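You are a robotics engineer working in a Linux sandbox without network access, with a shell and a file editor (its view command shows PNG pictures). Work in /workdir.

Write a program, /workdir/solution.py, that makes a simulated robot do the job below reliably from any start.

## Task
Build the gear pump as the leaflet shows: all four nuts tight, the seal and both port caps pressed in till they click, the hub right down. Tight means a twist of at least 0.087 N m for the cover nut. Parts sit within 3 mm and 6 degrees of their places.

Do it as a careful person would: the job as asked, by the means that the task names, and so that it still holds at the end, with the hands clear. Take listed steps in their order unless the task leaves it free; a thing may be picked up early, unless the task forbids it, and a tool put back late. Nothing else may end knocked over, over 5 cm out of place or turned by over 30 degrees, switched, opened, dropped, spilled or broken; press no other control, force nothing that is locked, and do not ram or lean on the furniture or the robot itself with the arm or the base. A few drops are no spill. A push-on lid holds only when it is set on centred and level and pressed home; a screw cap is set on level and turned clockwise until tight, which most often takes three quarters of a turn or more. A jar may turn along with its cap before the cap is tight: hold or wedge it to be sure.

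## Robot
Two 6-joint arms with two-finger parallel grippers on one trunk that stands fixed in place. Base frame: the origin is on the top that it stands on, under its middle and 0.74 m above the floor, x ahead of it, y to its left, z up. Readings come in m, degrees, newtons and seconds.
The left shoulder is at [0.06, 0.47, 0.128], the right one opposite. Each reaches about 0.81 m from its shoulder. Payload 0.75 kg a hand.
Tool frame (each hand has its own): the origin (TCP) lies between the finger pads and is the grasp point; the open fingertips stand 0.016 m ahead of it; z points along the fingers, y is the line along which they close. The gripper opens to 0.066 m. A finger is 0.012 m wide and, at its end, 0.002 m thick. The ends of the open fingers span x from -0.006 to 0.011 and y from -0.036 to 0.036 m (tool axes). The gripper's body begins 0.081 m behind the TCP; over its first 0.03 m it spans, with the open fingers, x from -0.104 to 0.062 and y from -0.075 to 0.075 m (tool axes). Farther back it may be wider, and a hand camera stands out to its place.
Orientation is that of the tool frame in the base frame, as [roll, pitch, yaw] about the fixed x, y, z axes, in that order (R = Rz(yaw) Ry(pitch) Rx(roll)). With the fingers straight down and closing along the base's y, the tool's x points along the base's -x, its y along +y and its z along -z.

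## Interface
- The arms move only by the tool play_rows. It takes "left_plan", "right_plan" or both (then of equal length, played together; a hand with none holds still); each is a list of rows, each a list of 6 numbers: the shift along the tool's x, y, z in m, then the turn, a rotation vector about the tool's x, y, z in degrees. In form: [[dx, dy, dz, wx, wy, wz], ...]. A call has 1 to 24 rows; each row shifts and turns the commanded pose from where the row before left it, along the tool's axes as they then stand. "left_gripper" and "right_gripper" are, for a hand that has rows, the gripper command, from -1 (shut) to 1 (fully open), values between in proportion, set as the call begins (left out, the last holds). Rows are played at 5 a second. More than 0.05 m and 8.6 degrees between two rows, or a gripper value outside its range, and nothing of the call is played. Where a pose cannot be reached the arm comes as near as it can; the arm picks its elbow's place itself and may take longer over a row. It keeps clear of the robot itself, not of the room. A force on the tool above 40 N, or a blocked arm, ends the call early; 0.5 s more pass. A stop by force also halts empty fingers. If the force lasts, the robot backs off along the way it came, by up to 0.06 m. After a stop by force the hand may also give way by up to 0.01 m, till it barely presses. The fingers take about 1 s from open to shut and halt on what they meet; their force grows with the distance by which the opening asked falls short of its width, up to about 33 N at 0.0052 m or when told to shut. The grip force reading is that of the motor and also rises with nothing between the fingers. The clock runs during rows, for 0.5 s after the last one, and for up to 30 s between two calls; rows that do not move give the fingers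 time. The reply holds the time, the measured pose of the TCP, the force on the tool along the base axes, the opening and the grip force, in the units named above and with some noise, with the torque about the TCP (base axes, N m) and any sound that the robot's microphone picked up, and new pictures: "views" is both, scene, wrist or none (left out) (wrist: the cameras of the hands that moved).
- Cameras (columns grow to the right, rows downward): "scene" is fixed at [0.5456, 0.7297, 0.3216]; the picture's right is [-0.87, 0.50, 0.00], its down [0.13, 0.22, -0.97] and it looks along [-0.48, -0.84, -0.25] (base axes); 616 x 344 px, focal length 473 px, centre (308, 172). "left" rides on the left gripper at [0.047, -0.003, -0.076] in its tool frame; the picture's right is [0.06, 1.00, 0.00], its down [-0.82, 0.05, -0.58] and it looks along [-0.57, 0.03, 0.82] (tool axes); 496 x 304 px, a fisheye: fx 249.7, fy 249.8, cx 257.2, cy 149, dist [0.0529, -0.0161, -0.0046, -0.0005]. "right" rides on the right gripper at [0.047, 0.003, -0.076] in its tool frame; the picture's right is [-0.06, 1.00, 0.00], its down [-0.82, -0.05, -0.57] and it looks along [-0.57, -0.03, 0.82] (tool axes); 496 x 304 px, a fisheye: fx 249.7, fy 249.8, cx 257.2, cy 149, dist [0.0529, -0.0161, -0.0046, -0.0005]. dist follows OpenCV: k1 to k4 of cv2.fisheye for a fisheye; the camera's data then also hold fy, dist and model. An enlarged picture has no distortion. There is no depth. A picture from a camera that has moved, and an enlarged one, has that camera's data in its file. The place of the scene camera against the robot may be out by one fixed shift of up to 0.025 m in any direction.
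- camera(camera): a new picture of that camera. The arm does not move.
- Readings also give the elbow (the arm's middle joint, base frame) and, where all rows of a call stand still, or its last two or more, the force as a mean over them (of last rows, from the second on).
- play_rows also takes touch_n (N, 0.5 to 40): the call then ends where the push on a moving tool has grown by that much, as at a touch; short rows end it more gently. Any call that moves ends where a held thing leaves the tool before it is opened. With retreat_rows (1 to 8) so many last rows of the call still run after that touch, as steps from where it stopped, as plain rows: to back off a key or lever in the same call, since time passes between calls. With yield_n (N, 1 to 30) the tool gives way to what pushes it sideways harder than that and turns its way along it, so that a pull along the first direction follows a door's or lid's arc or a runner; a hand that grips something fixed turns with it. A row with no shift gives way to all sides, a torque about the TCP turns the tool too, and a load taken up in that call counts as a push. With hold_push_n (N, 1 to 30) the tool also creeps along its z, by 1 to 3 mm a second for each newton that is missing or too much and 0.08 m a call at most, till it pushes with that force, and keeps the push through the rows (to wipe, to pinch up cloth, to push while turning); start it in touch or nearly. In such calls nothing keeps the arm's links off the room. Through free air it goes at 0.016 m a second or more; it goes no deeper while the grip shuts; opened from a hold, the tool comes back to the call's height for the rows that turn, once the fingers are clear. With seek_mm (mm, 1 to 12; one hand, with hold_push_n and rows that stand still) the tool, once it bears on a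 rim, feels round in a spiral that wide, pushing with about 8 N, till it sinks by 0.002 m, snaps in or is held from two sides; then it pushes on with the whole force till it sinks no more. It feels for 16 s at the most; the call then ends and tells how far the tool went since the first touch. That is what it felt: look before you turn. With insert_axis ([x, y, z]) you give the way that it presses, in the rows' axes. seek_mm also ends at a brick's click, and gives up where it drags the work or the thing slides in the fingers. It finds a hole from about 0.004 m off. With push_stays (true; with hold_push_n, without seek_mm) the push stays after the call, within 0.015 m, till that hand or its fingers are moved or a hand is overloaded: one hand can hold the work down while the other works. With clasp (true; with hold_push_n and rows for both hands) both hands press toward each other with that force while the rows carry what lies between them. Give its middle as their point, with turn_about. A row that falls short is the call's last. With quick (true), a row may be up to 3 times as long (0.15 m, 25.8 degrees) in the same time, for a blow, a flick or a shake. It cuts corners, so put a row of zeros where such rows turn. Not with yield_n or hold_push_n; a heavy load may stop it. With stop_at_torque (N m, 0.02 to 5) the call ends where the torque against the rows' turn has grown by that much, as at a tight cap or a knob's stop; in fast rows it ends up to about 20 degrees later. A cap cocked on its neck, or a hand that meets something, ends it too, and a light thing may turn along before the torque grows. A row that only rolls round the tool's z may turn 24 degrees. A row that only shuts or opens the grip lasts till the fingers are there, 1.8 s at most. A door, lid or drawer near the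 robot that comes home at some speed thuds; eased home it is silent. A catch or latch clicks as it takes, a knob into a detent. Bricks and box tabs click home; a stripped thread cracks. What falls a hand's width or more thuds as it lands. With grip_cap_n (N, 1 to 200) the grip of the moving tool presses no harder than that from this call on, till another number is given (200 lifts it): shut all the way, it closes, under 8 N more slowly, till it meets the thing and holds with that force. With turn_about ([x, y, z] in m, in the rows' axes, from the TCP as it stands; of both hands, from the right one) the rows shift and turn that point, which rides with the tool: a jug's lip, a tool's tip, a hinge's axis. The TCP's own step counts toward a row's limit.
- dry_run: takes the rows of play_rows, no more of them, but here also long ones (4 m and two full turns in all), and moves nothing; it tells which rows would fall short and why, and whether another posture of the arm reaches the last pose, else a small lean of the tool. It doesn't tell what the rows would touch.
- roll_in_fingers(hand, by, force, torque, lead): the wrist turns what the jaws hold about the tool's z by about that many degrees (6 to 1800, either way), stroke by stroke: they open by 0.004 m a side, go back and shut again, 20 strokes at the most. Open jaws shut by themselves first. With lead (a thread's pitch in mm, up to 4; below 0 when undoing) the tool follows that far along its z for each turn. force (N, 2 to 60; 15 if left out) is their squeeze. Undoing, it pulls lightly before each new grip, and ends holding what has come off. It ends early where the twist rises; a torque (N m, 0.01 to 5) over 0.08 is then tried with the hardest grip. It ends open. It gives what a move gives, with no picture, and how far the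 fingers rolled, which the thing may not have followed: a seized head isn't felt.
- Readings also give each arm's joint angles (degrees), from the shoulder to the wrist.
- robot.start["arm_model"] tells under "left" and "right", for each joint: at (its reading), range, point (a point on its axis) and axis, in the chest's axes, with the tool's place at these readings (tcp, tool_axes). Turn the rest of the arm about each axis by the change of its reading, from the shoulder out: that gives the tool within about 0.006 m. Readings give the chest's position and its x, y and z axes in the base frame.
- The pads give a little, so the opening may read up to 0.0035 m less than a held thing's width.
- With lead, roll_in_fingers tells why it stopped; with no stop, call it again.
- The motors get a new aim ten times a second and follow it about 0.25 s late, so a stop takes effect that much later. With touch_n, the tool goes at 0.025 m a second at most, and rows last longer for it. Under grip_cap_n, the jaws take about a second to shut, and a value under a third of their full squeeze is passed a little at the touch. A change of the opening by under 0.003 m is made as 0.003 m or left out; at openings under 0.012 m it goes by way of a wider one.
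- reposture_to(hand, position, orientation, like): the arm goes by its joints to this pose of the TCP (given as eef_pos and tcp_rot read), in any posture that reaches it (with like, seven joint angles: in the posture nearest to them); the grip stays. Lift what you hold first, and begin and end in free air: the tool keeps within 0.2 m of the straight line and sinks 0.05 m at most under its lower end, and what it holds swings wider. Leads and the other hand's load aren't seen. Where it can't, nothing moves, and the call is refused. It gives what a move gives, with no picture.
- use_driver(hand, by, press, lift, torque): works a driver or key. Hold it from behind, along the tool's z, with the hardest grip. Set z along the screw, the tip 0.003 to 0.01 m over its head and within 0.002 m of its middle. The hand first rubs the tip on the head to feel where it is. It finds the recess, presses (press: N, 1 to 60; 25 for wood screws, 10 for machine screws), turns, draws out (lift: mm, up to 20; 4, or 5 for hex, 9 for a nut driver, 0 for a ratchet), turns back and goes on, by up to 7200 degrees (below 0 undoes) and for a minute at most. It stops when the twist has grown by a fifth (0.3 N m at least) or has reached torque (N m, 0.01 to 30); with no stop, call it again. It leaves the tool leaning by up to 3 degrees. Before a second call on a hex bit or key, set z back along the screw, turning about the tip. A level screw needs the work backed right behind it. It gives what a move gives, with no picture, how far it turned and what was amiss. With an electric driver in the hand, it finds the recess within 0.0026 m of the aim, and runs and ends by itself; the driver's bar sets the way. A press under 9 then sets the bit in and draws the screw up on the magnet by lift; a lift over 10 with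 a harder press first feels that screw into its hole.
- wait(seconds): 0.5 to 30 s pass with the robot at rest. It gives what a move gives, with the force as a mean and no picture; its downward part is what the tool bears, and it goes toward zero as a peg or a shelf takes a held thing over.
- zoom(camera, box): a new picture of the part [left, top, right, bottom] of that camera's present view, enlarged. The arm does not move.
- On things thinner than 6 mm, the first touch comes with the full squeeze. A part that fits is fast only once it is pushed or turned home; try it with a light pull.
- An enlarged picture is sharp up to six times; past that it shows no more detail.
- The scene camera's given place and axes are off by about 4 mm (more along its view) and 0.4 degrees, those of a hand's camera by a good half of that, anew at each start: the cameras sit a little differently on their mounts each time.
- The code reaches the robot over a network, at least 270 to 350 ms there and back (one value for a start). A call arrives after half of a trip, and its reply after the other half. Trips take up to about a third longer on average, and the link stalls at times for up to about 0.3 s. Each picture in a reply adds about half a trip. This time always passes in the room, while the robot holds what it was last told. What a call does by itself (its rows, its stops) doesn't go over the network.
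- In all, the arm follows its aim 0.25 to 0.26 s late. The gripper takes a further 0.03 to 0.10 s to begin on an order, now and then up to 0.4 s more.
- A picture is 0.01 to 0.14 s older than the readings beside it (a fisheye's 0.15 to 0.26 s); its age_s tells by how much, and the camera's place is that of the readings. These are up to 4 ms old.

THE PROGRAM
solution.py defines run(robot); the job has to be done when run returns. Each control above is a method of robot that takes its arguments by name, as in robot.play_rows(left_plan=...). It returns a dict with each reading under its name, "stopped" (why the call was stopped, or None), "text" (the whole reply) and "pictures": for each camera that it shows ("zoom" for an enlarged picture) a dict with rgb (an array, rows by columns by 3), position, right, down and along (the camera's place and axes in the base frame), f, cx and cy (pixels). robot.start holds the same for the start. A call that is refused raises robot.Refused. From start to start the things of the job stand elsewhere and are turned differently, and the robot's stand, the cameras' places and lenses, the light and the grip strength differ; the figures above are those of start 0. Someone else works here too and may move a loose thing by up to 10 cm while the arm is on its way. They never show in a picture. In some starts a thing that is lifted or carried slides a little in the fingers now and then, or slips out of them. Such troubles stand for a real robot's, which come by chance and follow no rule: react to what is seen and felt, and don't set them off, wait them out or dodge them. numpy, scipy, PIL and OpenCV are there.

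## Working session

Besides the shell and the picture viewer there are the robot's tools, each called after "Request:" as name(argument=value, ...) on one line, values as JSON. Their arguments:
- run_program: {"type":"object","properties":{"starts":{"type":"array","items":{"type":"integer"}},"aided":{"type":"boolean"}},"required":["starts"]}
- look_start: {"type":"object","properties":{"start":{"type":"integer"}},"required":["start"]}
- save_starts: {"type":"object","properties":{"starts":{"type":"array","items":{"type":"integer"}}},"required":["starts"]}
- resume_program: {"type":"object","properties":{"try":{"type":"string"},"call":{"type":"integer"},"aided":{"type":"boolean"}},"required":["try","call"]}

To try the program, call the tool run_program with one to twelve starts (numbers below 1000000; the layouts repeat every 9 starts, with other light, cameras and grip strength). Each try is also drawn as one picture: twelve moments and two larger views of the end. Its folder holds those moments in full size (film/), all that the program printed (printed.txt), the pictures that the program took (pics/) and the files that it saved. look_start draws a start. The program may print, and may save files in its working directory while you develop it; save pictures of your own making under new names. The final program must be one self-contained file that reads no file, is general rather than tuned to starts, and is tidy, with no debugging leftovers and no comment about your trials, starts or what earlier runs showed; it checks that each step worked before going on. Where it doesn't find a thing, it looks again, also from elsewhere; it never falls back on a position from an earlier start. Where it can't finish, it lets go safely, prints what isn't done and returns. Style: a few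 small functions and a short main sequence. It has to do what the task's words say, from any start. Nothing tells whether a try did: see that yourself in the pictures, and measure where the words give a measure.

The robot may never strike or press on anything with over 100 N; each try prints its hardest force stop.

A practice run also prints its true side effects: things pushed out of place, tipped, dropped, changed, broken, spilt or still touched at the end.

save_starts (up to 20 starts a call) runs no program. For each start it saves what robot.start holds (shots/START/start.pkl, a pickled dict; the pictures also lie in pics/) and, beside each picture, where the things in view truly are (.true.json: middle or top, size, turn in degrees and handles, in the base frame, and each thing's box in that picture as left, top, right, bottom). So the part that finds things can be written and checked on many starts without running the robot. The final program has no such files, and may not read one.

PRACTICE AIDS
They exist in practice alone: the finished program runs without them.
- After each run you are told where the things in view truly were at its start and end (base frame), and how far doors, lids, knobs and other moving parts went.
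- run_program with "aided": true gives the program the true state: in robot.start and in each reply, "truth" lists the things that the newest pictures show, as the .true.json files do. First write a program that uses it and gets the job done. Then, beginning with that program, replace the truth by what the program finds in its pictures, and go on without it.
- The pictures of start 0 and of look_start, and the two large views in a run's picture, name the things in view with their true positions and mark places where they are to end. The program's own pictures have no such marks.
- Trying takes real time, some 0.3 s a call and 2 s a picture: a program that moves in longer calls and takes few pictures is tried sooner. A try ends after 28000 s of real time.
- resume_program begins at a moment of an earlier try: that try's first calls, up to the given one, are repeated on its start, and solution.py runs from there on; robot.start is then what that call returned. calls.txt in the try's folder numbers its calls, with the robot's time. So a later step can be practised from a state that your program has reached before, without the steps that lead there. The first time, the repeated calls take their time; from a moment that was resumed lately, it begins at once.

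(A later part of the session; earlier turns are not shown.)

```bash
cd /workdir && cat build.sh && cat src/00_head.py src/10_shape.py src/20_parts.py
```

```text
#!/bin/bash
# build.sh [test.py] : dev build (with harness); build.sh final : clean build
cd /workdir
if [ "$1" = final ]; then cat src/[0-9]*.py > solution.py; else
cat src/[0-9]*.py | sed 's/^def run(robot)/def main(robot)/' > solution.py; cat dev/harness.py "$@" >> solution.py; fi
python3 -m py_compile solution.py && wc -l solution.py
"""Builds the gear pump. Lengths are in mm, angles in degrees, poses are 4 x 4 matrices."""
from dataclasses import dataclass, field

import cv2
import numpy as np
from numpy.linalg import inv, norm
from scipy.spatial import ConvexHull
from scipy.spatial.transform import Rotation


class Trouble(Exception):
    """A step did not work out."""


# ---------------------------------------------------------------- geometry

def pose(x=0.0, y=0.0, z=0.0, wx=0.0, wy=0.0, wz=0.0):
    """A shift and a rotation vector as a pose."""
    matrix = np.eye(4)
    matrix[:3, :3] = cv2.Rodrigues(np.radians([wx, wy, wz]))[0]
    matrix[:3, 3] = x, y, z
    return matrix


def unpose(matrix):
    return np.r_[matrix[:3, 3], Rotation.from_matrix(matrix[:3, :3]).as_rotvec(degrees=True)]


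def frame(axes, origin):
    """The pose with these (rounded) axes and this origin, which is given in metres."""
    u, _, v = np.linalg.svd(np.array(axes, float).T)
    matrix = pose(*np.multiply(origin, 1000))
    matrix[:3, :3] = u @ v
    return matrix


def apply(matrix, points):
    return np.asarray(points, float) @ matrix[:3, :3].T + matrix[:3, 3]


def yaw(matrix):
    return np.degrees(np.arctan2(matrix[1, 0], matrix[0, 0]))


def wrap(angle, period=360):
    return (angle + period / 2) % period - period / 2


def polar(radius, angle):
    return np.stack([radius * np.cos(np.radians(angle)), radius * np.sin(np.radians(angle))], -1)


def level(matrix):
    return pose(*matrix[:3, 3], wz=yaw(matrix))


def variants(place, turns=(0,), rises=(0,)):
    return [pose(z=rise) @ place @ pose(wz=turn) for turn in turns for rise in rises]


def first(items):
    return items[0]


# ---------------------------------------------------------------- shapes

def line(a, b, step=2.0):
    """Samples of a straight edge: rows of a point and the edge's direction there."""
    a, b = np.array(a, float), np.array(b, float)
    count = int(np.clip(norm(b - a) / step, 2, 24))
    share = (np.arange(count)[:, None] + 0.5) / count
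    return np.c_[a + (b - a) * share, np.tile((b - a) / norm(b - a), (count, 1))]


def ring(radius, z, x=0.0, y=0.0, arc=(0, 360)):
    count = int(np.clip(4 * radius, 16, 48) * (arc[1] - arc[0]) / 360)
    angle = arc[0] + (arc[1] - arc[0]) * (np.arange(count) + 0.5) / count
    return np.c_[polar(radius, angle) + (x, y), np.full(count, z), polar(1, angle + 90), np.zeros(count)]


def path(corners, z, step=2.0):
    return np.vstack([line((*a, z), (*b, z), step) for a, b in zip(corners, corners[1:])])


def outline(hx, hy, z, corner, x=0.0, y=0.0):
    """The four sides of a rectangle, without its rounded corners."""
    sides = [line((x + s * hx, y - hy + corner, z), (x + s * hx, y + hy - corner, z), 3) for s in (1, -1)]
    ends = [line((x - hx + corner, y + s * hy, z), (x + hx - corner, y + s * hy, z), 3) for s in (1, -1)]
    return np.vstack(sides + ends)


def moved(place, rows):
    return np.c_[apply(place, rows[:, :3]), rows[:, 3:] @ place[:3, :3].T]


def four(x, y):
    return [(x, y), (-x, -y), (-x, y), (x, -y)]


def prism(corners, z0, z1):
    return np.array([(x, y, z) for x, y in corners for z in (z0, z1)])


class Shape:
    """What a camera can see of a thing: sharp edges, upright rods (x, y, radius, z0, z1) and convex blocks."""

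    def __init__(self, edges, rods=(), blocks=(), period=360):
        self.edges, self.rods, self.period = np.vstack(edges), rods, period
        bodies = [prism(polar(r - 0.15, np.arange(0, 360, 20)) + (x, y), z0, z1) for x, y, r, z0, z1 in rods]
        self.hulls = [ConvexHull(body).equations for body in bodies + list(blocks)]
        self.radius = norm(self.edges[:, :2], axis=1).max()
        self.top = self.edges[:, 2].max()

    def hides(self, eye, points):
        """Which points lie behind this shape as seen from the eye (all in the shape's frame)."""
        hidden = np.zeros(len(points), bool)
        for hull in self.hulls:
            depth = hull[:, :3] @ eye + hull[:, 3] + 0.25
            slope = (points - eye) @ hull[:, :3].T + 1e-9
            cut = -depth / slope
            hidden |= np.where(slope < 0, cut, 0).max(1) < np.where(slope > 0, cut, 1).min(1).clip(max=1)
        return hidden

    def samples(self, eye):
        """The edges and the rods' flanks that can be seen from the eye."""
        rows = [self.edges]
        for x, y, radius, z0, z1 in self.rods:
            away = np.hypot(eye[0] - x, eye[1] - y)
            if away > 2 * radius:
                toward = np.degrees(np.arctan2(eye[1] - y, eye[0] - x))
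                for side in (1, -1):
                    foot = polar(radius, toward + side * np.degrees(np.arccos(radius / away))) + (x, y)
                    rows.append(line((*foot, z0), (*foot, z1), 1 + (z1 - z0) / 12))
        rows = np.vstack(rows)
        return rows[~self.hides(eye, rows[:, :3])]


# ---------------------------------------------------------------- the things of the job

TIP, OPEN = 16.0, 66.0
STUDS = four(18, 37)
DOWEL_X, GEAR_Y, PORT_X, PORT_Y = 20.5, 13.4, 14.1, 12.7
STUD_TOP, SHAFT_TOP = 63.0, 72.0


def slab(height, holes, period=180):
    """One layer of the pump. The holes' dark edges lie at the foot of their chamfers."""
    edges = [outline(28, 47, height - 0.5, 7)] + [ring(3.4, height - 0.8, x, y) for x, y in STUDS]
    return Shape(edges + holes, blocks=[prism(four(28, 47), 0, height - 1)], period=period)


def dowel_holes(z):
    return [ring(4.25, z, x) for x in (DOWEL_X, -DOWEL_X)]


def teeth(z):
    return [line((*polar(10.2, a + s * 7.5), z - 0.5), (*polar(14.6, a + s * 1.8), z - 0.5), 1.4)
            for a in range(0, 360, 30) for s in (1, -1)]


def hub():
    jaws = [polar(np.array([7.95, 14.45, 14.45, 14.45, 7.95, 7.95]), np.array([-19, -21.5, 0, 21.5, 19, -19]) + a)
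            for a in (90, 210, 330)]
    edges = [ring(14.65, 14.1), ring(5.15, 14.5), line((-2.6, 3.8, 14.1), (2.6, 3.8, 14.1), 0.6)]
    return Shape(edges + [path(jaw, 21.8, 1.1) for jaw in jaws], blocks=[prism(jaw, 15, 21) for jaw in jaws])


def fallen_nut():
    corners, lying = polar(5.7, np.arange(0, 361, 60)), pose(z=5, wy=90)
    ends = [np.vstack([path(corners * 0.98, 4.2 * side, 1), ring(3.26, 4.4 * side)]) for side in (1, -1)]
    ridges = [line((*corner, -4), (*corner, 4), 0.8) for corner in corners[1:]]
    return Shape([moved(lying, np.vstack(ends + ridges))], blocks=[apply(lying, prism(corners, -4.4, 4.4))], period=180)


def tray(hx, hy, height):
    screws = [ring(4.12, height + 1, s * (hx - 8.1), -s * (hy - 8.2)) for s in (1, -1)]
    return Shape([outline(hx, hy, height, 6)] + screws, period=180)


def cap(radius):
    return Shape([ring(radius, 15.2), ring(radius, 5.1)], [(0, 0, radius, 5.1, 15.2)], period=0)


def finger(opening, side, up):
    """The corners of one finger's cross-section that far up from its tip, in the tool's frame."""
    inner, outer = opening / 2 - 0.12 + 0.105 * up, opening / 2 + 1.43 + 0.458 * up
    return np.array([(x, side * y, TIP - up) for x in (-1.46 - 0.372 * up, 8.52 + 0.194 * up) for y in (inner, outer)])


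def fingers(opening):
    """The fingers as the hand's camera sees them: their bare outline, and as something that blocks the view."""
    edges, blocks = [], []
    for side in (1, -1):
        tip, waist, root = (finger(opening, side, up) for up in (0, 25, 75))
        edges += [line(tip[0], tip[2], 0.8), line(tip[0], waist[0]), line(tip[3], waist[3])]
        blocks.append(np.vstack([tip, root, root + (0, side * 30, 0)]))
    return Shape(edges), Shape(edges, blocks=blocks)


FIXTURE = Shape(
    [outline(46.04, 64.53, -20.9, 7)]
    + [outline(7.7, 3.66, -11.64, 1, x, y) for x, y in four(10.42, 51.47)]
    + [outline(3.66, 7.7, -11.64, 1, x, y) for x, y in four(32.48, 29.43)]
    + [ring(3.97, 0, x) for x in (DOWEL_X, -DOWEL_X)] + [ring(6.08, 0, 0, y) for y in (GEAR_Y, -GEAR_Y)]
    + [ring(1.87, STUD_TOP, x, y) for x, y in STUDS],
    [(x, y, 2.86, 0, STUD_TOP - 1) for x, y in STUDS], [prism(four(28, 47), -20, -0.5)], period=180)
FIXTURE_Z = 30.0

PLATE = slab(4, dowel_holes(3.2) + [ring(6.3, 3.2, 0, y) for y in (GEAR_Y, -GEAR_Y)])
CASE = slab(20, dowel_holes(19.2) + [ring(15.6, 19.1, 0, s * GEAR_Y, (90 * s - 142, 90 * s + 142)) for s in (1, -1)])
COVER = slab(20, [ring(r, 20, -PORT_X, PORT_Y) for r in (7.3, 9.5)] + [ring(r, 20, PORT_X, PORT_Y) for r in (8.3, 10.5)]
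             + [ring(11.3, 19.5, 0, -GEAR_Y)], period=360)
DOWEL = Shape([ring(2.8, 48), ring(4, 46.8), ring(4, 1.2)], [(0, 0, 4, 1.2, 46.8)], period=0)
IDLER = Shape(teeth(34) + [ring(4.9, 46), ring(6, 44.9)], [(0, 0, 6, 34, 45)], period=30)
DRIVE = Shape(teeth(34) + [ring(5, 80.3, arc=(145, 395)), line((-3, 4, 80.3), (3, 4, 80.3), 1), ring(6, 66.3)],
              [(0, 0, 6, 34, 66), (0, 0, 5, 67, 80)])
WASHER = Shape([ring(8.32, 2.8), ring(3.14, 2.6)], period=0)
NUT = Shape([path(polar(5.6, np.arange(0, 361, 60)), 8.5, 1), ring(3.26, 8.8)], period=60)
FALLEN_NUT = fallen_nut()
RED_CAP, BLUE_CAP = cap(7.82), cap(8.81)
SEAL = Shape([ring(11.04, 15.2), ring(6.33, 15.55)], [(0, 0, 11.04, 6, 15)], period=0)
HUB, HUB_FLAT = hub(), Shape([line((-2.6, 3.8, 14.1), (2.6, 3.8, 14.1), 0.3)])

GEAR_TRAY, NUT_TRAY, CAP_TRAY = tray(51.5, 94.4, 18), tray(41.9, 95, 7.3), tray(20.12, 52.3, 14)
SLOTS = {
    GEAR_TRAY: [(DOWEL, pose(-24.5, -32.25, 4)), (DOWEL, pose(-24.5, 32.25, 4)), (DRIVE, pose(24.5, -64.5, 4)),
                (IDLER, pose(24.5, 0, 4)), (SEAL, pose(24.5, 64.5, 12))],
    NUT_TRAY: [(WASHER, pose(-22, y, 16)) for y in (-69, -23, 23, 69)],
    CAP_TRAY: [(RED_CAP, pose(0, -25, 10)), (BLUE_CAP, pose(0, 25, 10))],
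}
PEGS = [(22, y) for y in (-69, -23, 23, 69)]
```

```bash
cd /workdir && cat src/30_view.py src/40_arm.py
```

```text
# ---------------------------------------------------------------- seeing

def sample(image, pixels):
    pixels = pixels.astype(np.float32)
    return cv2.remap(image, pixels[..., 0], pixels[..., 1], cv2.INTER_LINEAR)


def gradients(rgb, blur):
    """The colour gradient's tensor, the level of its noise, and the edges' directions as doubled angles."""
    smooth = cv2.GaussianBlur(16 * np.sqrt(rgb.astype(np.float32)), (0, 0), blur)
    gx, gy = cv2.Sobel(smooth, -1, 1, 0) / 8, cv2.Sobel(smooth, -1, 0, 1) / 8
    xx, xy, yy = (gx * gx).sum(2), (2 * gx * gy).sum(2), (gy * gy).sum(2)
    noise = 1.5 + 4 * float(np.median(xx + yy))
    return np.dstack([xx, xy, yy]), noise, np.dstack([xx - yy, xy]) / (xx + yy + noise)[..., None]


class View:
    """An enlarged picture from a hand's camera, with the camera's pose and what stands in its way."""

    def __init__(self, picture, q, hand, screens):
        self.rgb, self.q, self.hand, self.screens = picture["rgb"], q, hand, list(screens)
        self.tool = self.camera = np.eye(4)
        self.focal, self.centre = picture["f"], np.array([picture["cx"], picture["cy"]]) - 0.5
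        self.tensor, self.noise, self.field = gradients(self.rgb, np.clip(self.focal / 900, 0.8, 1.6))

    def project(self, place, points):
        seen = apply(inv(self.camera) @ place, points)
        return self.focal * seen[..., :2] / seen[..., 2:].clip(min=1) + self.centre

    def scale(self, place):
        """Pixels per mm at that place."""
        return self.focal / max((inv(self.camera) @ place)[2, 3], 30)

    def shows(self, place, points):
        pixels = self.project(place, points)
        keep = ((pixels > 3) & (pixels < np.array(self.rgb.shape[1::-1]) - 4)).all(1)
        for screen, at in [(self.hand, self.tool), *self.screens]:
            keep[keep] = ~screen.hides(apply(inv(at), self.camera[:3, 3]), apply(inv(at) @ place, points[keep]))
        return keep

    def visible(self, shape, place):
        rows = shape.samples(apply(inv(place), self.camera[:3, 3]))
        return rows[self.shows(place, rows[:, :3])]

    def normals(self, place, rows):
        pixels = self.project(place, rows[:, :3])
        along = self.project(place, rows[:, :3] + 0.1 * rows[:, 3:]) - pixels
        return pixels, along[:, ::-1] * (1, -1) / (norm(along, axis=1)[:, None] + 1e-9)

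    def support(self, shape, place):
        """How well the picture bears out the shape at that place: about 0 for not at all, up to 1."""
        rows = self.visible(shape, place)
        if len(rows) < 12:
            return 0.0
        pixels, normal = self.normals(place, rows)
        return float((sample(self.field, pixels[None])[0] * doubled(normal)).sum(1).mean())

    def offsets(self, pixels, normal, width):
        """How far along each normal the picture's edges lie, and how much that counts."""
        steps = np.arange(-2.5 * width - 1, 2.5 * width + 1.01, 0.5)
        tensor = sample(self.tensor, pixels[:, None] + steps[:, None] * normal[:, None])
        across = (tensor * np.c_[normal[:, 0] ** 2, normal.prod(1), normal[:, 1] ** 2][:, None]).sum(2)
        strength = ((2 * across - tensor[..., 0] - tensor[..., 2]).clip(min=0)
                    / (tensor[..., 0] + tensor[..., 2] + self.noise))[:, 1:-1]
        ridge = cv2.blur(np.sqrt(across.clip(min=0)), (3, 1))
        before, here, after = ridge[:, :-2], ridge[:, 1:-1], ridge[:, 2:]
        peak = (here > before) & (here >= after)
        where = steps[1:-1] + peak * 0.25 * (before - after) / (before - 2 * here + after - 1e-9)
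        weight = peak * strength * here ** 0.5 * np.exp(-0.5 * (where / width) ** 2)
        total = weight.sum(1) + 1e-9
        return (weight * where).sum(1) / total, total / (total + 0.7)

    def fit(self, shape, place, spread, slack=1.0, about=None):
        """Fits the shape to the edges within slack mm, and gives its place and the picture's information matrix.

        The spread says how far each of the six numbers may be off, in the shape's own frame or in that of about.
        """
        about = place if about is None else about
        inside = inv(about) @ place
        shift, prior = np.zeros(6), np.diag(1 / np.square(spread, dtype=float))
        information = np.zeros((6, 6))
        for width in np.r_[np.geomspace(max(slack * self.scale(place), 1.2), 1.0, 9), 1.0, 1.0, 1.0]:
            now = about @ pose(*shift)
            rows = self.visible(shape, now @ inside)
            if len(rows) < 12:
                break
            pixels, normal = self.normals(now @ inside, rows)
            offset, weight = self.offsets(pixels, normal, width)
            slopes = np.stack([((self.project(now @ pose(*step) @ inside, rows[:, :3]) - pixels) * normal).sum(1) / 0.01
                               for step in 0.01 * np.eye(6)], 1)
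            weighted = slopes.T * weight / (width ** 2 + 3)
            information = weighted @ slopes
            shift += np.linalg.solve(information + prior, weighted @ offset - prior @ shift)
        return about @ pose(*shift) @ inside, information

    def search(self, shape, guesses, spread, reach, about=None, count=4):
        """Slides each guess by up to reach mm, fits the likeliest, and gives the best one's support and place.

        The guesses slide in the level plane, or in the x-y plane of about.
        """
        step = max(reach / 12, 0.4)
        blurred = cv2.GaussianBlur(self.field, (0, 0), max(0.6 * step * self.scale(guesses[0]), 0.5))
        ticks = np.arange(-reach, reach + 0.01, step)
        shifts = np.array([(x, y, 0) for x in ticks for y in ticks]) @ (np.eye(3) if about is None else about[:3, :3].T)
        leads = []
        for guess in guesses:
            rows = self.visible(shape, guess)
            if len(rows) >= 12:
                rows = rows[np.unique(np.linspace(0, len(rows) - 1, 160).astype(int))]
                pixels = self.project(np.eye(4), shifts[:, None] + apply(guess, rows[:, :3]))
                score = (sample(blurred, pixels) * doubled(self.normals(guess, rows)[1])).sum(2).mean(1)
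                leads.append((score.max(), pose(*shifts[score.argmax()]) @ guess))
        places = [self.fit(shape, place, spread, 2 * step, about)[0] for _, place in sorted(leads, key=first)[-count:]]
        return max([(self.support(shape, place), place) for place in places], key=first, default=(0.0, guesses[0]))


def doubled(normal):
    return np.c_[normal[:, 0] ** 2 - normal[:, 1] ** 2, 2 * normal.prod(1)]


def sweep(views, shape, height, centre, reach, count=3):
    """The likeliest places of an upright shape at that height within reach of the centre, by its largest flat face."""
    cell = np.clip(shape.radius / 20, 0.35, 2.0)
    levels = shape.edges[:, 2]
    face = levels[(abs(levels[:, None] - levels) < 1.6).dot(norm(shape.edges[:, :2], axis=1) ** 2).argmax()]
    rows = shape.edges[abs(levels - face) < 1.6]
    ticks = np.arange(-reach - shape.radius, reach + shape.radius, cell)
    grid = np.dstack([*np.meshgrid(ticks + centre[0], ticks + centre[1]), np.full((len(ticks),) * 2, height + face)])
    total, weights = 0, 1e-9
    for view in views:
        shown = view.shows(np.eye(4), grid.reshape(-1, 3)).reshape(grid.shape[:2])
        weight = cv2.erode(shown.astype(np.float32), np.ones((5, 5))) / norm(grid - view.camera[:3, 3], axis=2) ** 4 * 1e10
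        smooth = cv2.GaussianBlur(view.rgb, (0, 0), max(0.4 * cell * view.scale(pose(*centre[:2], height)), 0.3))
        total = total + gradients(sample(smooth, view.project(np.eye(4), grid)), 0.7)[2] * weight[..., None]
        weights = weights + weight
    field = cv2.GaussianBlur((total / weights[..., None]).astype(np.float32), (0, 0), 0.8)
    half = int(shape.radius / cell) + 2
    best, turns = np.full(grid.shape[:2], -1.0), np.zeros(grid.shape[:2])
    for turn in np.arange(0, max(shape.period, 1), 4):
        kernel = np.zeros((2 * half + 1, 2 * half + 1, 2), np.float32)
        spots = np.rint(apply(pose(wz=turn), rows[:, :3]) / cell).astype(int) + half
        np.add.at(kernel, (spots[:, 1], spots[:, 0]), doubled(apply(pose(wz=turn + 90), rows[:, 3:])) / len(rows))
        score = sum(cv2.filter2D(field[..., k], -1, kernel[..., k], borderType=cv2.BORDER_CONSTANT) for k in (0, 1))
        turns[score > best] = turn
        best = np.maximum(best, score)
    found = []
    for _ in range(count):
        spot = np.unravel_index(best.argmax(), best.shape)
        found.append((best[spot], pose(*grid[spot][:2], height, wz=turns[spot])))
        best[norm(grid - grid[spot], axis=2) < 0.6 * shape.radius] = -1
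    return found


# ---------------------------------------------------------------- moving

SAFE_Z = 120.0
STIFFNESS = np.array([0.75, 5.3, 4.3, 0.2, 1.2, 0.2])
LAG = np.array([[-0.3, -1.7, -0.9, 0.1, 0.0, -0.3], [0.3, -0.35, -0.3, 0.1, 0.0, 0.35]])
RUN_UP = np.array([0.6, 0.8, 1.0, 0.0, -1.8, 1.5])
JOINTS = [0, 1, 3, 4, 5, 6]


def downward(x, y, z, azimuth, lean=0):
    """The tool pointing down with its fingertips at that point, its x axis at that azimuth, and leaning that way."""
    return pose(x, y, z, wz=azimuth) @ pose(wy=lean) @ pose(z=TIP, wx=180)


def rows_between(tools):
    return [(unpose(inv(a) @ b) / [1000, 1000, 1000, 1, 1, 1]).tolist() for a, b in zip(tools, tools[1:])]


class Arm:
    """One arm. Its readings are corrected by a calibration, and its commands allow for the joints' lag."""

    def __init__(self, robot, side):
        self.robot, self.side = robot, side
        self.sign = 1 if side == "left" else -1
        self.facing = 90 * self.sign
        start = robot.start
        model, chest = start["arm_model"][side], frame(start["chest axes"], start["chest position"])
        self.q = self.goal = self.aim = self.rest = np.array(model["at"])[JOINTS]
        self.limits = np.array(model["range"])[JOINTS]
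        self.pivots = apply(chest, np.array(model["point"])[JOINTS] * 1000)
        self.axes = np.array(model["axis"])[JOINTS] @ chest[:3, :3].T
        self.axes /= norm(self.axes, axis=1)[:, None]
        self.rest_tool = chest @ frame(model["tool_axes"], model["tcp"])
        self.lens = {key: value for key, value in start["pictures"][side].items() if key != "rgb"}
        camera = frame([self.lens[axis] for axis in ("right", "down", "along")], self.lens["position"])
        self.given_mount = self.mount = inv(self.rest_tool) @ camera
        self.offset, self.lift = np.zeros(6), 0.0
        self.way, self.trim = np.full(6, 0.5), np.zeros(6)
        self.sightings, self.places = [], {}
        self.command, self.clicked, self.turned = 1.0, False, 0
        self.part = self.held = self.last_seen = None
        self.read(start)

    def forward(self, q):
        """The tool's pose at these joint angles, and its change with each of them."""
        chain, axes, pivots = np.eye(4), [], []
        for axis, pivot, angle in zip(self.axes, self.pivots, q - self.rest):
            axes.append(chain[:3, :3] @ axis)
            pivots.append(apply(chain, pivot))
            chain = chain @ pose(*pivot, *axis * angle) @ pose(*-pivot)
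        tool = chain @ self.rest_tool
        return tool, np.vstack([np.radians(np.cross(axes, tool[:3, 3] - pivots)).T, np.transpose(axes)])

    def inverse(self, tool, q):
        q = np.array(q, float)
        for _ in range(40):
            now, slopes = self.forward(q)
            step = np.linalg.lstsq(slopes, np.r_[tool[:3, 3] - now[:3, 3], unpose(tool @ inv(now))[3:]], rcond=1e-4)[0]
            q += step / max(1, abs(step).max() / 25)
            if abs(step).max() < 1e-3:
                break
        q[5] = wrap(q[5])
        return q

    def joints_for(self, tool):
        return self.inverse(pose(z=-self.lift) @ tool, self.q + self.offset) - self.offset

    def true_pose(self, q):
        return pose(z=self.lift) @ self.forward(q + self.offset)[0]

    @property
    def tool(self):
        return self.true_pose(self.q)

    def lag(self, q):
        """How far the command has to lead each joint, going the way it last went."""
        reach = norm((self.forward(q)[0][:3, 3] - self.pivots[1])[:2])
        return (LAG[0] + self.way * (LAG[1] - LAG[0])) * [1, reach / 490, 1, 1, 1, 1] + self.trim

    def read(self, reply):
        self.reply = reply
        turn = Rotation.from_euler("xyz", reply[f"{self.side}_tcp_rot"], degrees=True).as_matrix()
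        angles = np.array(reply[f"{self.side}_joint angles"])[JOINTS]
        self.q = self.inverse(frame(turn.T, reply[f"{self.side}_eef_pos"]), angles)
        self.opening = 1000 * reply[f"{self.side}_gripper_width"]

    def resync(self):
        """Makes the robot's own command a known one again, where the tool now is."""
        self.goal, self.way = self.q, np.full(6, 0.5)
        self.aim = self.q + self.lag(self.q)
        tool = self.forward(self.aim)[0]
        try:
            self.read(self.robot.reposture_to(
                hand=self.side, position=(tool[:3, 3] / 1000).tolist(), like=np.insert(self.aim, 2, 0).tolist(),
                orientation=Rotation.from_matrix(tool[:3, :3]).as_euler("xyz", degrees=True).tolist()))
        except self.robot.Refused:
            self.aim = self.q

    def send(self, rows, opening=None, **options):
        if opening is not None:
            self.command = float(np.clip(2 * opening / OPEN - 1, -1, 1))
        self.read(self.robot.play_rows(**{f"{self.side}_plan": rows, f"{self.side}_gripper": self.command}, **options))
        self.clicked |= "snap" in self.reply.get("heard", "")
        reason = self.reply["stopped"] or "out of reach" in self.reply["text"] and "out of reach"
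        if reason or self.lost():
            self.resync()
            if self.lost():
                reason, self.last_seen, self.part = f"the {self.part.name} slipped out", self.tool @ self.held, None
            raise Trouble(f"the {self.side} arm had to stop: {reason}")

    def lost(self):
        return self.part is not None and self.opening < self.part.width - 4.5

    def play(self, aims, opening=None):
        """Plays one row to each of these commanded joint angles."""
        for start in range(0, len(aims), 24):
            self.send(rows_between([self.forward(q)[0] for q in [self.aim, *aims[start:start + 24]]]), opening)
            self.aim = aims[start:start + 24][-1]

    def grip(self, opening, force=200):
        self.send([[0] * 6], opening, grip_cap_n=force)

    def roll(self, by):
        """Turns the last joint alone, clockwise as seen from behind the hand."""
        count = int(np.ceil(abs(by) / 23))
        self.send([[0, 0, 0, 0, 0, by / count]] * count + [[0] * 6])
        change = np.r_[np.zeros(5), by * np.sign(self.axes[5] @ self.rest_tool[:3, 2])]
        self.aim, self.goal = self.aim + change, self.goal + change

    def course(self, end, pace):
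        """The commands that take the tool on a straight line to these joint angles, easing in and out."""
        start, self.goal = self.goal, end
        self.way = np.where(abs(end - start) > 0.15, end > start, self.way)
        a, b = self.forward(start)[0], self.forward(end)[0]
        turn = max(norm(unpose(inv(a) @ b)[3:]), abs(end[5] - start[5]) + abs(end[0] - start[0]))
        count = int(np.ceil(1.35 * max(norm(b[:3, 3] - a[:3, 3]) / pace, turn / 8))) + 1
        time = np.arange(1, count + 1) / count
        aims = []
        for share in time - 0.3 * np.sin(2 * np.pi * time) / (2 * np.pi):
            q = start + share * (end - start)
            tool = self.forward(q)[0]
            tool[:3, 3] = a[:3, 3] + share * (b[:3, 3] - a[:3, 3])
            q = self.inverse(tool, q)
            aims.append(q + self.lag(q))
        return aims

    def move(self, *tools, pace=30.0, push=0.0, opening=None):
        """Goes through these poses at pace mm a row, and at the last presses down with push newtons."""
        aims = [aim for tool in tools for aim in self.course(self.joints_for(tool), pace)]
        give = np.degrees(self.forward(self.goal)[1][2]) / 1000 / STIFFNESS
        aims += [aims[-1] - force * give for force in np.linspace(0, push, 1 + int(push / 3))]
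        self.play(aims, opening)

    def miss(self, tool):
        """How far the fingertips, or the foot of what they hold, are from their place at this pose."""
        return apply(self.tool - tool, self.held[:3, 3] if self.part else (0, 0, TIP))

    def placing(self, seat, height=0.0):
        """The tool's pose that puts the held part that high above the seat."""
        return seat @ pose(z=height) @ inv(self.held)

    def height_over(self, seat):
        return (inv(seat) @ self.tool @ self.held)[2, 3]

    def arrive(self, tool, tolerance=0.7):
        """Comes down to the pose with every joint moving the same way each time, till it is met closely."""
        goal = self.joints_for(tool)
        for attempt in range(6):
            aims = self.course(goal - RUN_UP, 15) + self.course(goal, 2.5)
            self.play(aims + aims[-1:])
            if norm(self.miss(tool) * (1, 1, 0.5)) < tolerance * (1 + attempt / 5):
                break
            self.trim += 0.6 * (goal - self.q).clip(-0.8, 0.8)

    def route(self, tool):
        """The poses that lead up, across in front of the trunk and down to that one."""
        height = SAFE_Z + (max(self.held[2, 3], TIP) if self.part else TIP)
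        here, there = [pose(z=max(height - end[2, 3], 0)) @ end for end in (self.tool, tool)]
        stops = [here] if here[2, 3] > self.tool[2, 3] + 1 else []
        back, front = sorted((here, there), key=lambda end: end[0, 3])
        if back[0, 3] < 100 and front[0, 3] - back[0, 3] > 40:
            stops.append(pose(x=0.8 * (front[0, 3] - back[0, 3])) @ back)
        if there[2, 3] > tool[2, 3] + 1:
            stops.append(there)
        return [*stops, tool]

    def travel(self, tool, opening=None):
        self.move(*self.route(tool), opening=opening)

    def reaches(self, *tools):
        """Whether the arm gets through these poses, with some room round the last, without meeting the robot."""
        tools = [*tools, *(pose(x, y) @ tools[-1] for x, y in four(7, 7))]
        aims = np.array([self.joints_for(tool) for tool in tools])
        if (aims < self.limits[:, 0] + 4).any() or (aims > self.limits[:, 1] - 4).any() or (aims[:, 4] < 12).any():
            return False
        rows = rows_between([self.forward(q)[0] for q in [self.aim, *aims]])
        return "short" not in self.robot.dry_run(**{f"{self.side}_plan": rows})["text"]

    def bench(self, x, y):
        """The bench's height there, going by the nearest fixed thing."""
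        shape = min(self.places, key=lambda shape: norm(self.places[shape][:2, 3] - (x, y)))
        return self.places[shape][2, 3] - (FIXTURE_Z if shape is FIXTURE else 0)

    def look(self, place, radius, screens=()):
        """An enlarged picture of what lies within radius mm of that place."""
        seen = inv(self.tool @ self.mount) @ place[:, 3]
        half = min(radius / seen[2], 0.7)
        corners = np.array([seen[:2] / seen[2] + np.multiply(side, half) for side in four(1, 1)])
        lens = self.lens
        matrix = np.array([[lens["f"], 0, lens["cx"]], [0, lens["fy"], lens["cy"]], [0, 0, 1]])
        pixels = cv2.fisheye.distortPoints(corners[None], matrix, np.array(lens["dist"], float))[0]
        low, high = np.sort(pixels, 0)[1].clip(0, (470, 280)), np.sort(pixels, 0)[2].clip(24, (496, 304))
        picture = self.robot.zoom(camera=self.side, box=[int(v) for v in (*low, *high)])["pictures"]["zoom"]
        return self.update(View(picture, self.q, fingers(self.opening)[1], screens))

    def update(self, view):
        """Places a view's camera by the present calibration."""
        view.tool = self.true_pose(view.q)
        view.camera = view.tool @ self.mount
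        return view

    def note(self, view, shape, place, information):
        """Keeps a sighting of a fixed thing (of the fingers, if the shape is None) and calibrates anew."""
        variance = inv(information + 1e-4 * np.eye(6)) + np.diag(np.square([0.15, 0.15, 0.2, 0.12, 0.12, 0.08]))
        self.sightings.append((view.q, shape, inv(view.camera) @ place, np.linalg.cholesky(inv(variance)).T))
        if shape:
            self.places.setdefault(shape, level(place))
        self.calibrate()

    def calibrate(self):
        """Finds the joints' offsets, the camera's mount and the fixed things' places that explain all sightings."""
        things = list(self.places)
        heights = [FIXTURE_Z if shape is FIXTURE else 0 for shape in things]

        def misfit(x):
            self.offset, self.mount, self.lift = x[:6], self.given_mount @ pose(*x[6:12]), x[12]
            spots = x[13:].reshape(-1, 4)
            self.places = {shape: pose(*spot[:3], wz=spot[3]) for shape, spot in zip(things, spots)}
            rows = [x[:13] / np.repeat([3, 2.5, 0.3, 4], [6, 3, 3, 1]), (spots[:, 2] - heights) / 2.5]
            for q, shape, seen, weight in self.sightings:
                expected = inv(self.true_pose(q)) @ self.places[shape] if shape else np.eye(4)
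                rows.append(weight @ unpose(inv(self.mount @ seen) @ expected))
            return np.concatenate(rows)

        guess = [self.offset, unpose(inv(self.given_mount) @ self.mount), [self.lift]]
        x = np.concatenate(guess + [[*place[:3, 3], yaw(place)] for place in self.places.values()])
        for _ in range(2):
            rest = misfit(x)
            slopes = np.stack([misfit(x + step) - rest for step in 0.01 * np.eye(len(x))], 1) / 0.01
            step = np.zeros(len(x))
            for robust in (0, 0.25, 0.25, 0.25):
                weighted = slopes.T / np.sqrt(1 + robust * (rest + slopes @ step) ** 2)
                step = -np.linalg.solve(weighted @ slopes, weighted @ rest)
            x = x + step
        self.misfit = misfit(x)
```

```bash
cd /workdir && cat src/50_survey.py src/60_pick.py
```

```text
# ---------------------------------------------------------------- finding the fixed things

LOOSE = [6, 6, 6, 4, 4, 4]
BENCH = [(140, 280), (140, 120), (140, -20), (280, 230), (280, 70), (20, 200), (230, -80)]
TRAYS = {"left": [NUT_TRAY], "right": [GEAR_TRAY, CAP_TRAY]}


def look_down(arm, x, y, radius=230):
    """A picture of the bench round that spot, from high up."""
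    arm.travel(downward(np.clip(x, 140, 300), arm.sign * np.clip(arm.sign * y + 50, 30, 330), 220, arm.facing), OPEN)
    return arm.look(pose(x, y), radius)


def find_fingers(arm, views):
    for view in views:
        shape, bare = fingers(arm.opening)[0], view.hand
        arm.update(view).hand = shape
        place, information = view.fit(shape, view.tool, [4, 4, 4, 0.2, 0.2, 0.2], 4)
        if view.support(shape, place) > 0.75:
            arm.note(view, None, place, information)
        view.hand = bare
    return any(shape is None for _, shape, _, _ in arm.sightings)


def find_fixture(arm, views):
    """Finds the fixture with the arm still uncalibrated, and calibrates on it from close by."""
    fits = []
    for view in views:
        for _, guess in sweep([arm.update(view)], FIXTURE, FIXTURE_Z, view.tool[:2, 3], 200, 2):
            guesses = variants(guess, range(-6, 7, 2), (-8, 0, 8))
            fits.append((*view.search(FIXTURE, guesses, [9, 9, 12, 5, 5, 5], 15), view))
    support, place, view = max(fits, key=first)
    if support < 0.5:
        return False
    arm.note(view, FIXTURE, *view.fit(FIXTURE, place @ pose(wz=wrap(yaw(place), 180) - yaw(place)), LOOSE))
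    arm.travel(downward(*arm.places[FIXTURE][:2, 3], SAFE_Z, arm.facing - 40) @ pose(x=25))
    for turn, height in (-40, 82), (40, 78), (0, 78), (0, 40):
        arm.arrive(arm.places[FIXTURE] @ downward(0, 0, height, arm.facing + turn) @ pose(x=20), 3)
        view = arm.look(arm.places[FIXTURE], 90)
        support, place = view.search(FIXTURE, variants(arm.places[FIXTURE], range(-4, 5, 2), (-4, 0, 4)), LOOSE, 10)
        if support < 0.5:
            return False
        arm.note(view, FIXTURE, *view.fit(FIXTURE, place, LOOSE))
    return True


def find_tray(arm, shape, views):
    """Looks from close by where the tray seems to be, and keeps its place if it is there with its contents."""
    for _, guess in sweep([arm.update(view) for view in views], shape, 0, (130, 170 * arm.sign), 230, 3):
        x, y = guess[:2, 3]
        tool = downward(x, y + arm.sign * (shape.radius - 35), SAFE_Z + 0.3 * shape.radius, arm.facing)
        arm.travel(pose(z=8) @ tool)
        arm.arrive(tool, 3)
        view = arm.look(guess, shape.radius + 25)
        support, place = view.search(shape, variants(guess, np.arange(-4.5, 5, 1.5), (-4, 0, 4)), LOOSE, 10, count=8)
        contents, place = max(((np.mean([view.support(thing, way @ slot) for thing, slot in SLOTS[shape]]), way)
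                               for way in variants(place, (0, 180))), key=first)
        if support > 0.5 and contents > 0.2:
            arm.note(view, shape, *view.fit(shape, place, LOOSE))
            return True
    return False


def survey(arm):
    """Calibrates the arm, and finds the fixture and the trays that it serves."""
    arm.resync()
    views, wanted = [], TRAYS[arm.side]
    for spots in BENCH[:3], BENCH[3:]:
        views += [look_down(arm, x, arm.sign * y) for x, y in spots]
        if find_fingers(arm, views[-len(spots):]) and find_fixture(arm, views):
            wanted = [shape for shape in wanted if not find_tray(arm, shape, views)]
            if not wanted:
                return
    raise Trouble(f"the {arm.side} camera found no fixture or no tray")
# ---------------------------------------------------------------- finding and taking the parts

ROUND = range(0, 360, 15)


@dataclass(eq=False)
class Part:
    """A kind of part, with its width between the fingers and the height of their tips above its foot."""
    name: str
    shape: Shape
    width: float
    tips: float
    sure: float             # the support at which a picture is taken to show it
    grips: tuple = ROUND    # the directions that the tool's x may take in the part's frame
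    leans: tuple = (0, -14, 14, -26, 26)
    rests: tuple = (0,)     # the heights above the bench at which it may be found
    pad: float = 3.0        # where along the tool's x it is held
    play: float = 0.0       # by how much it is turned when it does not go in
    squeeze: float = 200.0
    fallen: object = None   # the same thing lying on its side

    @property
    def large(self):
        return self.width > 50


def grasp(part, place, grip, height=0.0):
    """The tool's pose for that turn and lean, or that high above it."""
    return place @ downward(0, 0, part.tips + height, *grip) @ pose(x=-part.pad)


def look_at(arm, shape, place, margin=12, screens=()):
    return arm.look(place @ pose(z=shape.top / 2), max(shape.radius, shape.top / 2) + margin, screens)


def at_height(view, shape, place, height):
    """The place at that height where the shape's top would show in the same spot of the picture."""
    sight = apply(place, (0, 0, shape.top)) - view.camera[:3, 3]
    return pose(*sight * (height - place[2, 3]) / sight[2]) @ place


def recognise_slab(view, shape, guess, reach):
    """Finds a layer of the pump, which may lie askew on something, and tells it from the other layers."""
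    support, place = view.search(shape, variants(guess, np.arange(-6, 7, 1.5), (-3, 0, 3)), [3, 3, 3, 0.2, 0.2, 8], reach)
    if support < 0.88:
        tilts = [pose(wy=tilt) for tilt in range(-24, 25, 8)] + [pose(wx=tilt) for tilt in (-15, -7, 7, 15)]
        guesses = [way @ tilt for way in variants(guess, (-3, 0, 3), (-6, 0, 6)) for tilt in tilts]
        askew = view.search(shape, guesses, [3, 3, 5, 6, 6, 4], reach, count=8)
        support, place = askew if askew[0] > support + 0.05 else (support, place)
    rivals = [view.support(rival, way) for rival in (PLATE, CASE, COVER) if rival is not shape
              for way in variants(place, (0, 180), [shape.top - rival.top])]
    return support * (support > max(rivals)), place


def recognise(arm, view, part, guess, reach):
    """The support for the part within reach of the guess, and its place."""
    shape = part.shape
    if part.large:
        return recognise_slab(view, shape, guess, reach)
    heights = [arm.bench(*guess[:2, 3]) + rest for rest in part.rests]
    heights = [guess[2, 3]] + [height for height in heights if abs(height - guess[2, 3]) > 3]
    turns = range(0, 360, 5) if shape is HUB else (-9, -3, 3, 9) if shape.period else (0,)
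    spread = [3, 3, 0.4, 0.2, 0.2, 8]
    support, place = max((view.search(shape, variants(at_height(view, shape, guess, height), turns), spread, reach)
                          for height in heights), key=first)
    if shape is HUB:
        place = max(variants(place, (0, 120, 240)), key=lambda way: view.support(HUB_FLAT, way))
    return support, place


def spot(arm, view, part, centre, radius):
    """The places where a picture from high up shows the part, the clearest first."""
    floor, leads, places = arm.bench(*centre), [], []
    for rest in part.rests:
        leads += sweep([view], part.shape, floor + rest, centre, radius, 3 if part.large else 6)
    for _, guess in sorted(leads, key=first, reverse=True)[:4 if part.large else 8]:
        support, place = recognise(arm, view, part, guess, 5)
        apart = all(norm((place - other)[:2, 3]) > 8 for _, other in places)
        if support > part.sure and apart and norm((place - arm.places[FIXTURE])[:2, 3]) > 60:
            places.append((support, place))
    return [place for _, place in sorted(places, key=first, reverse=True)]


def lookouts(arm, part):
    """The middles and radii of the pictures in which to look for the part, the likeliest first."""
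    hints = [] if arm.last_seen is None else [arm.last_seen[:2, 3]]
    if part.shape is NUT:
        hints += [apply(arm.places[NUT_TRAY], (10, y, 0))[:2] for y in (-47, 47)]
    if part.width > 25:
        return [(centre, 230) for centre in hints + [(x, arm.sign * y) for x, y in BENCH]]
    tiles = [np.array([x, arm.sign * y]) for x in range(-10, 360, 120) for y in range(-80, 410, 120)]
    tiles.sort(key=lambda tile: min((norm(tile - hint) for hint in hints), default=0))
    return [(centre, 75) for centre in hints + tiles]


def leads(job, arm, part):
    """Places where the part may be, each with the way it lies. It looks round only as far as it has to."""
    if arm.last_seen is None and job.slots.get(part.shape):
        tray_shape, slot = job.slots[part.shape].pop(0)
        arm.last_seen = arm.places[tray_shape] @ slot
        yield part, arm.last_seen
    for centre, radius in lookouts(arm, part):
        for _ in range(3):
            view, seen = look_down(arm, *centre, radius), False
            for kind in filter(None, (part, part.fallen)):
                for place in spot(arm, view, kind, centre, radius):
                    seen = True
                    yield kind, place
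            if not seen:
                break


def obstacles(job, arm, view, place):
    """What stands near a part, as upright rods: x, y, radius and top."""
    base = arm.places[FIXTURE]
    rods = [(*apply(base, (x, y, STUD_TOP)), 10) for x, y in STUDS]
    rods += [(*apply(at, (0, 0, shape.top)), shape.radius + 5) for shape, at in job.screens(arm)[1:]]
    if NUT_TRAY in arm.places:
        tray_place = arm.places[NUT_TRAY]
        rods += [(*apply(tray_place, (side * x, y, top)), radius) for x, y in PEGS for side in (1, -1)
                 for radius, top in ((4.6, 16), (2.7, 23))]
        rods += [(*apply(other, (0, 0, 9)), 6)
                 for score, other in sweep([view], NUT, tray_place[2, 3] + 8, place[:2, 3], 22, 4) if score > 0.35]
    return [(x, y, radius, top) for x, y, top, radius in rods if norm((x, y) - place[:2, 3]) > 5]


def clearance(tool, opening, rods):
    """The least gap between the hand and the rods."""
    corners = np.array([finger(opening, side, up) for side in (1, -1) for up in (*range(0, 20, 2), *range(20, 80, 5))])
    body = [(x, y, -81) for x in np.linspace(-104, 62, 14) for y in np.linspace(-75, 75, 13)]
    points = apply(tool, np.vstack([*np.vstack(np.linspace(corners[:, :2], corners[:, 2:], 7)), body]))
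    return min([9.0] + [np.min(norm(points[points[:, 2] < top + 1, :2] - (x, y), axis=1) - radius, initial=9)
                        for x, y, radius, top in rods])


def choose_grip(arm, part, place, seat, opening, rods):
    """The turn and lean of the tool that suit the part's place and its seat best, of those that the arm can take."""
    def cost(grip):
        swing = abs(wrap(yaw(place) + grip[0] - arm.facing))
        swing += abs(wrap(yaw(seat) + grip[0] - arm.facing, part.shape.period or 1))
        return swing + 2.5 * abs(grip[1]) + 80 * max(2.5 - clearance(grasp(part, place, grip), opening, rods), 0)

    for grip in sorted(((turn, lean) for turn in part.grips for lean in part.leans), key=cost)[:60]:
        if arm.reaches(*arm.route(grasp(part, place, grip))):
            return grip
    return None


def squared(held, part):
    """The part's place in the fingers once they have centred it and lie flat on it."""
    upright = pose(wx=180) @ held
    lean = np.degrees(np.arctan2(upright[0, 2], upright[2, 2]))
    turn = yaw(pose(wy=-lean) @ upright)
    if part.grips is not ROUND:
        turn = min((-grip for grip in part.grips), key=lambda way: abs(wrap(way - turn)))
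    return pose(wx=180) @ pose(upright[0, 3], 0, upright[2, 3], wy=lean) @ pose(wz=turn)


def approach(job, arm, part, guess, seat, opening):
    """Looks at the guess from above and then from just over the part. Gives the tool's pose for taking it, and its place."""
    shape, over = part.shape, part.shape.top - part.tips + 3
    grip = choose_grip(arm, part, guess, seat, opening, [])
    if grip is None:
        return None
    arm.travel(grasp(part, guess, grip, over + 22), OPEN)
    view = look_at(arm, shape, guess, 24)
    support, place = recognise(arm, view, part, guess, 10)
    grip = support > part.sure and choose_grip(arm, part, place, seat, opening, obstacles(job, arm, view, place))
    if not grip:
        return None
    arm.move(grasp(part, place, grip, over + 14), opening=opening)
    arm.arrive(grasp(part, place, grip, over), 1.0)
    support, place = look_at(arm, shape, place).search(shape, [place], [2, 2, 0.4, 0.2, 0.2, 3], 3)
    return (grasp(part, place, grip), place) if support > 0.8 * part.sure else None


def pick(job, arm, part, guess, seat):
    """Takes the part if it is near the guess, in a grip that suits the seat."""
    opening = min(part.width + (7 if 9 < part.width < 11 else 12), OPEN)
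    tool, place = approach(job, arm, part, guess, seat, opening) or (None, None)
    if tool is None:
        return False
    arm.last_seen = place
    if part.tips < 0 and place[2, 3] < arm.bench(*place[:2, 3]) + 5:
        tool = pose(z=0.5 - part.tips) @ tool
    arm.move(tool, pace=3)
    if arm.miss(tool)[2] < 2.5 - min(part.tips, 0) / 2:
        arm.grip(0, part.squeeze)
        if -3.5 < arm.opening - part.width < 1.5:
            arm.part, arm.held, arm.clicked = part, squared(inv(arm.tool) @ place, part), False
            arm.move(pose(z=25) @ tool, pace=4)
            return True
        arm.grip(opening)
    arm.move(pose(z=part.shape.top - part.tips + 5) @ tool, pace=5)
    return False


def rise(arm):
    arm.move(pose(z=max(SAFE_Z - 5 + TIP - arm.tool[2, 3], 10)) @ arm.true_pose(arm.goal), pace=8)


def let_go(arm):
    width, arm.part = arm.part.width, None
    arm.grip(min(width + 8, OPEN))


def put_down(arm, tool):
    """Lowers what the hand holds to that pose, where it rests on the bench, and leaves it there."""
    arm.travel(pose(z=25) @ tool)
    arm.move(tool, pace=2)
    let_go(arm)
    rise(arm)


def stand_up(arm):
    """Turns a nut that lay on its side over so far that it settles on its end, on the free bench by the fixture."""
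    x, y, _ = apply(arm.places[FIXTURE], (52, 97 * arm.sign, 0))
    middle, floor = apply(arm.held, (0, 0, 5)), arm.bench(x, y)
    tool = downward(x, y, 0, 0, 38)
    put_down(arm, pose(*((x, y, floor + 6.5) - apply(tool, middle))) @ tool)
    return pose(x, y, floor)


def fetch(job, arm, part, seat):
    for kind, guess in leads(job, arm, part):
        if pick(job, arm, kind, guess, seat):
            if kind is not part:
                arm.last_seen = stand_up(arm)
                return fetch(job, arm, part, seat)
            return None
    raise Trouble(f"no {part.name} could be found and taken")
```

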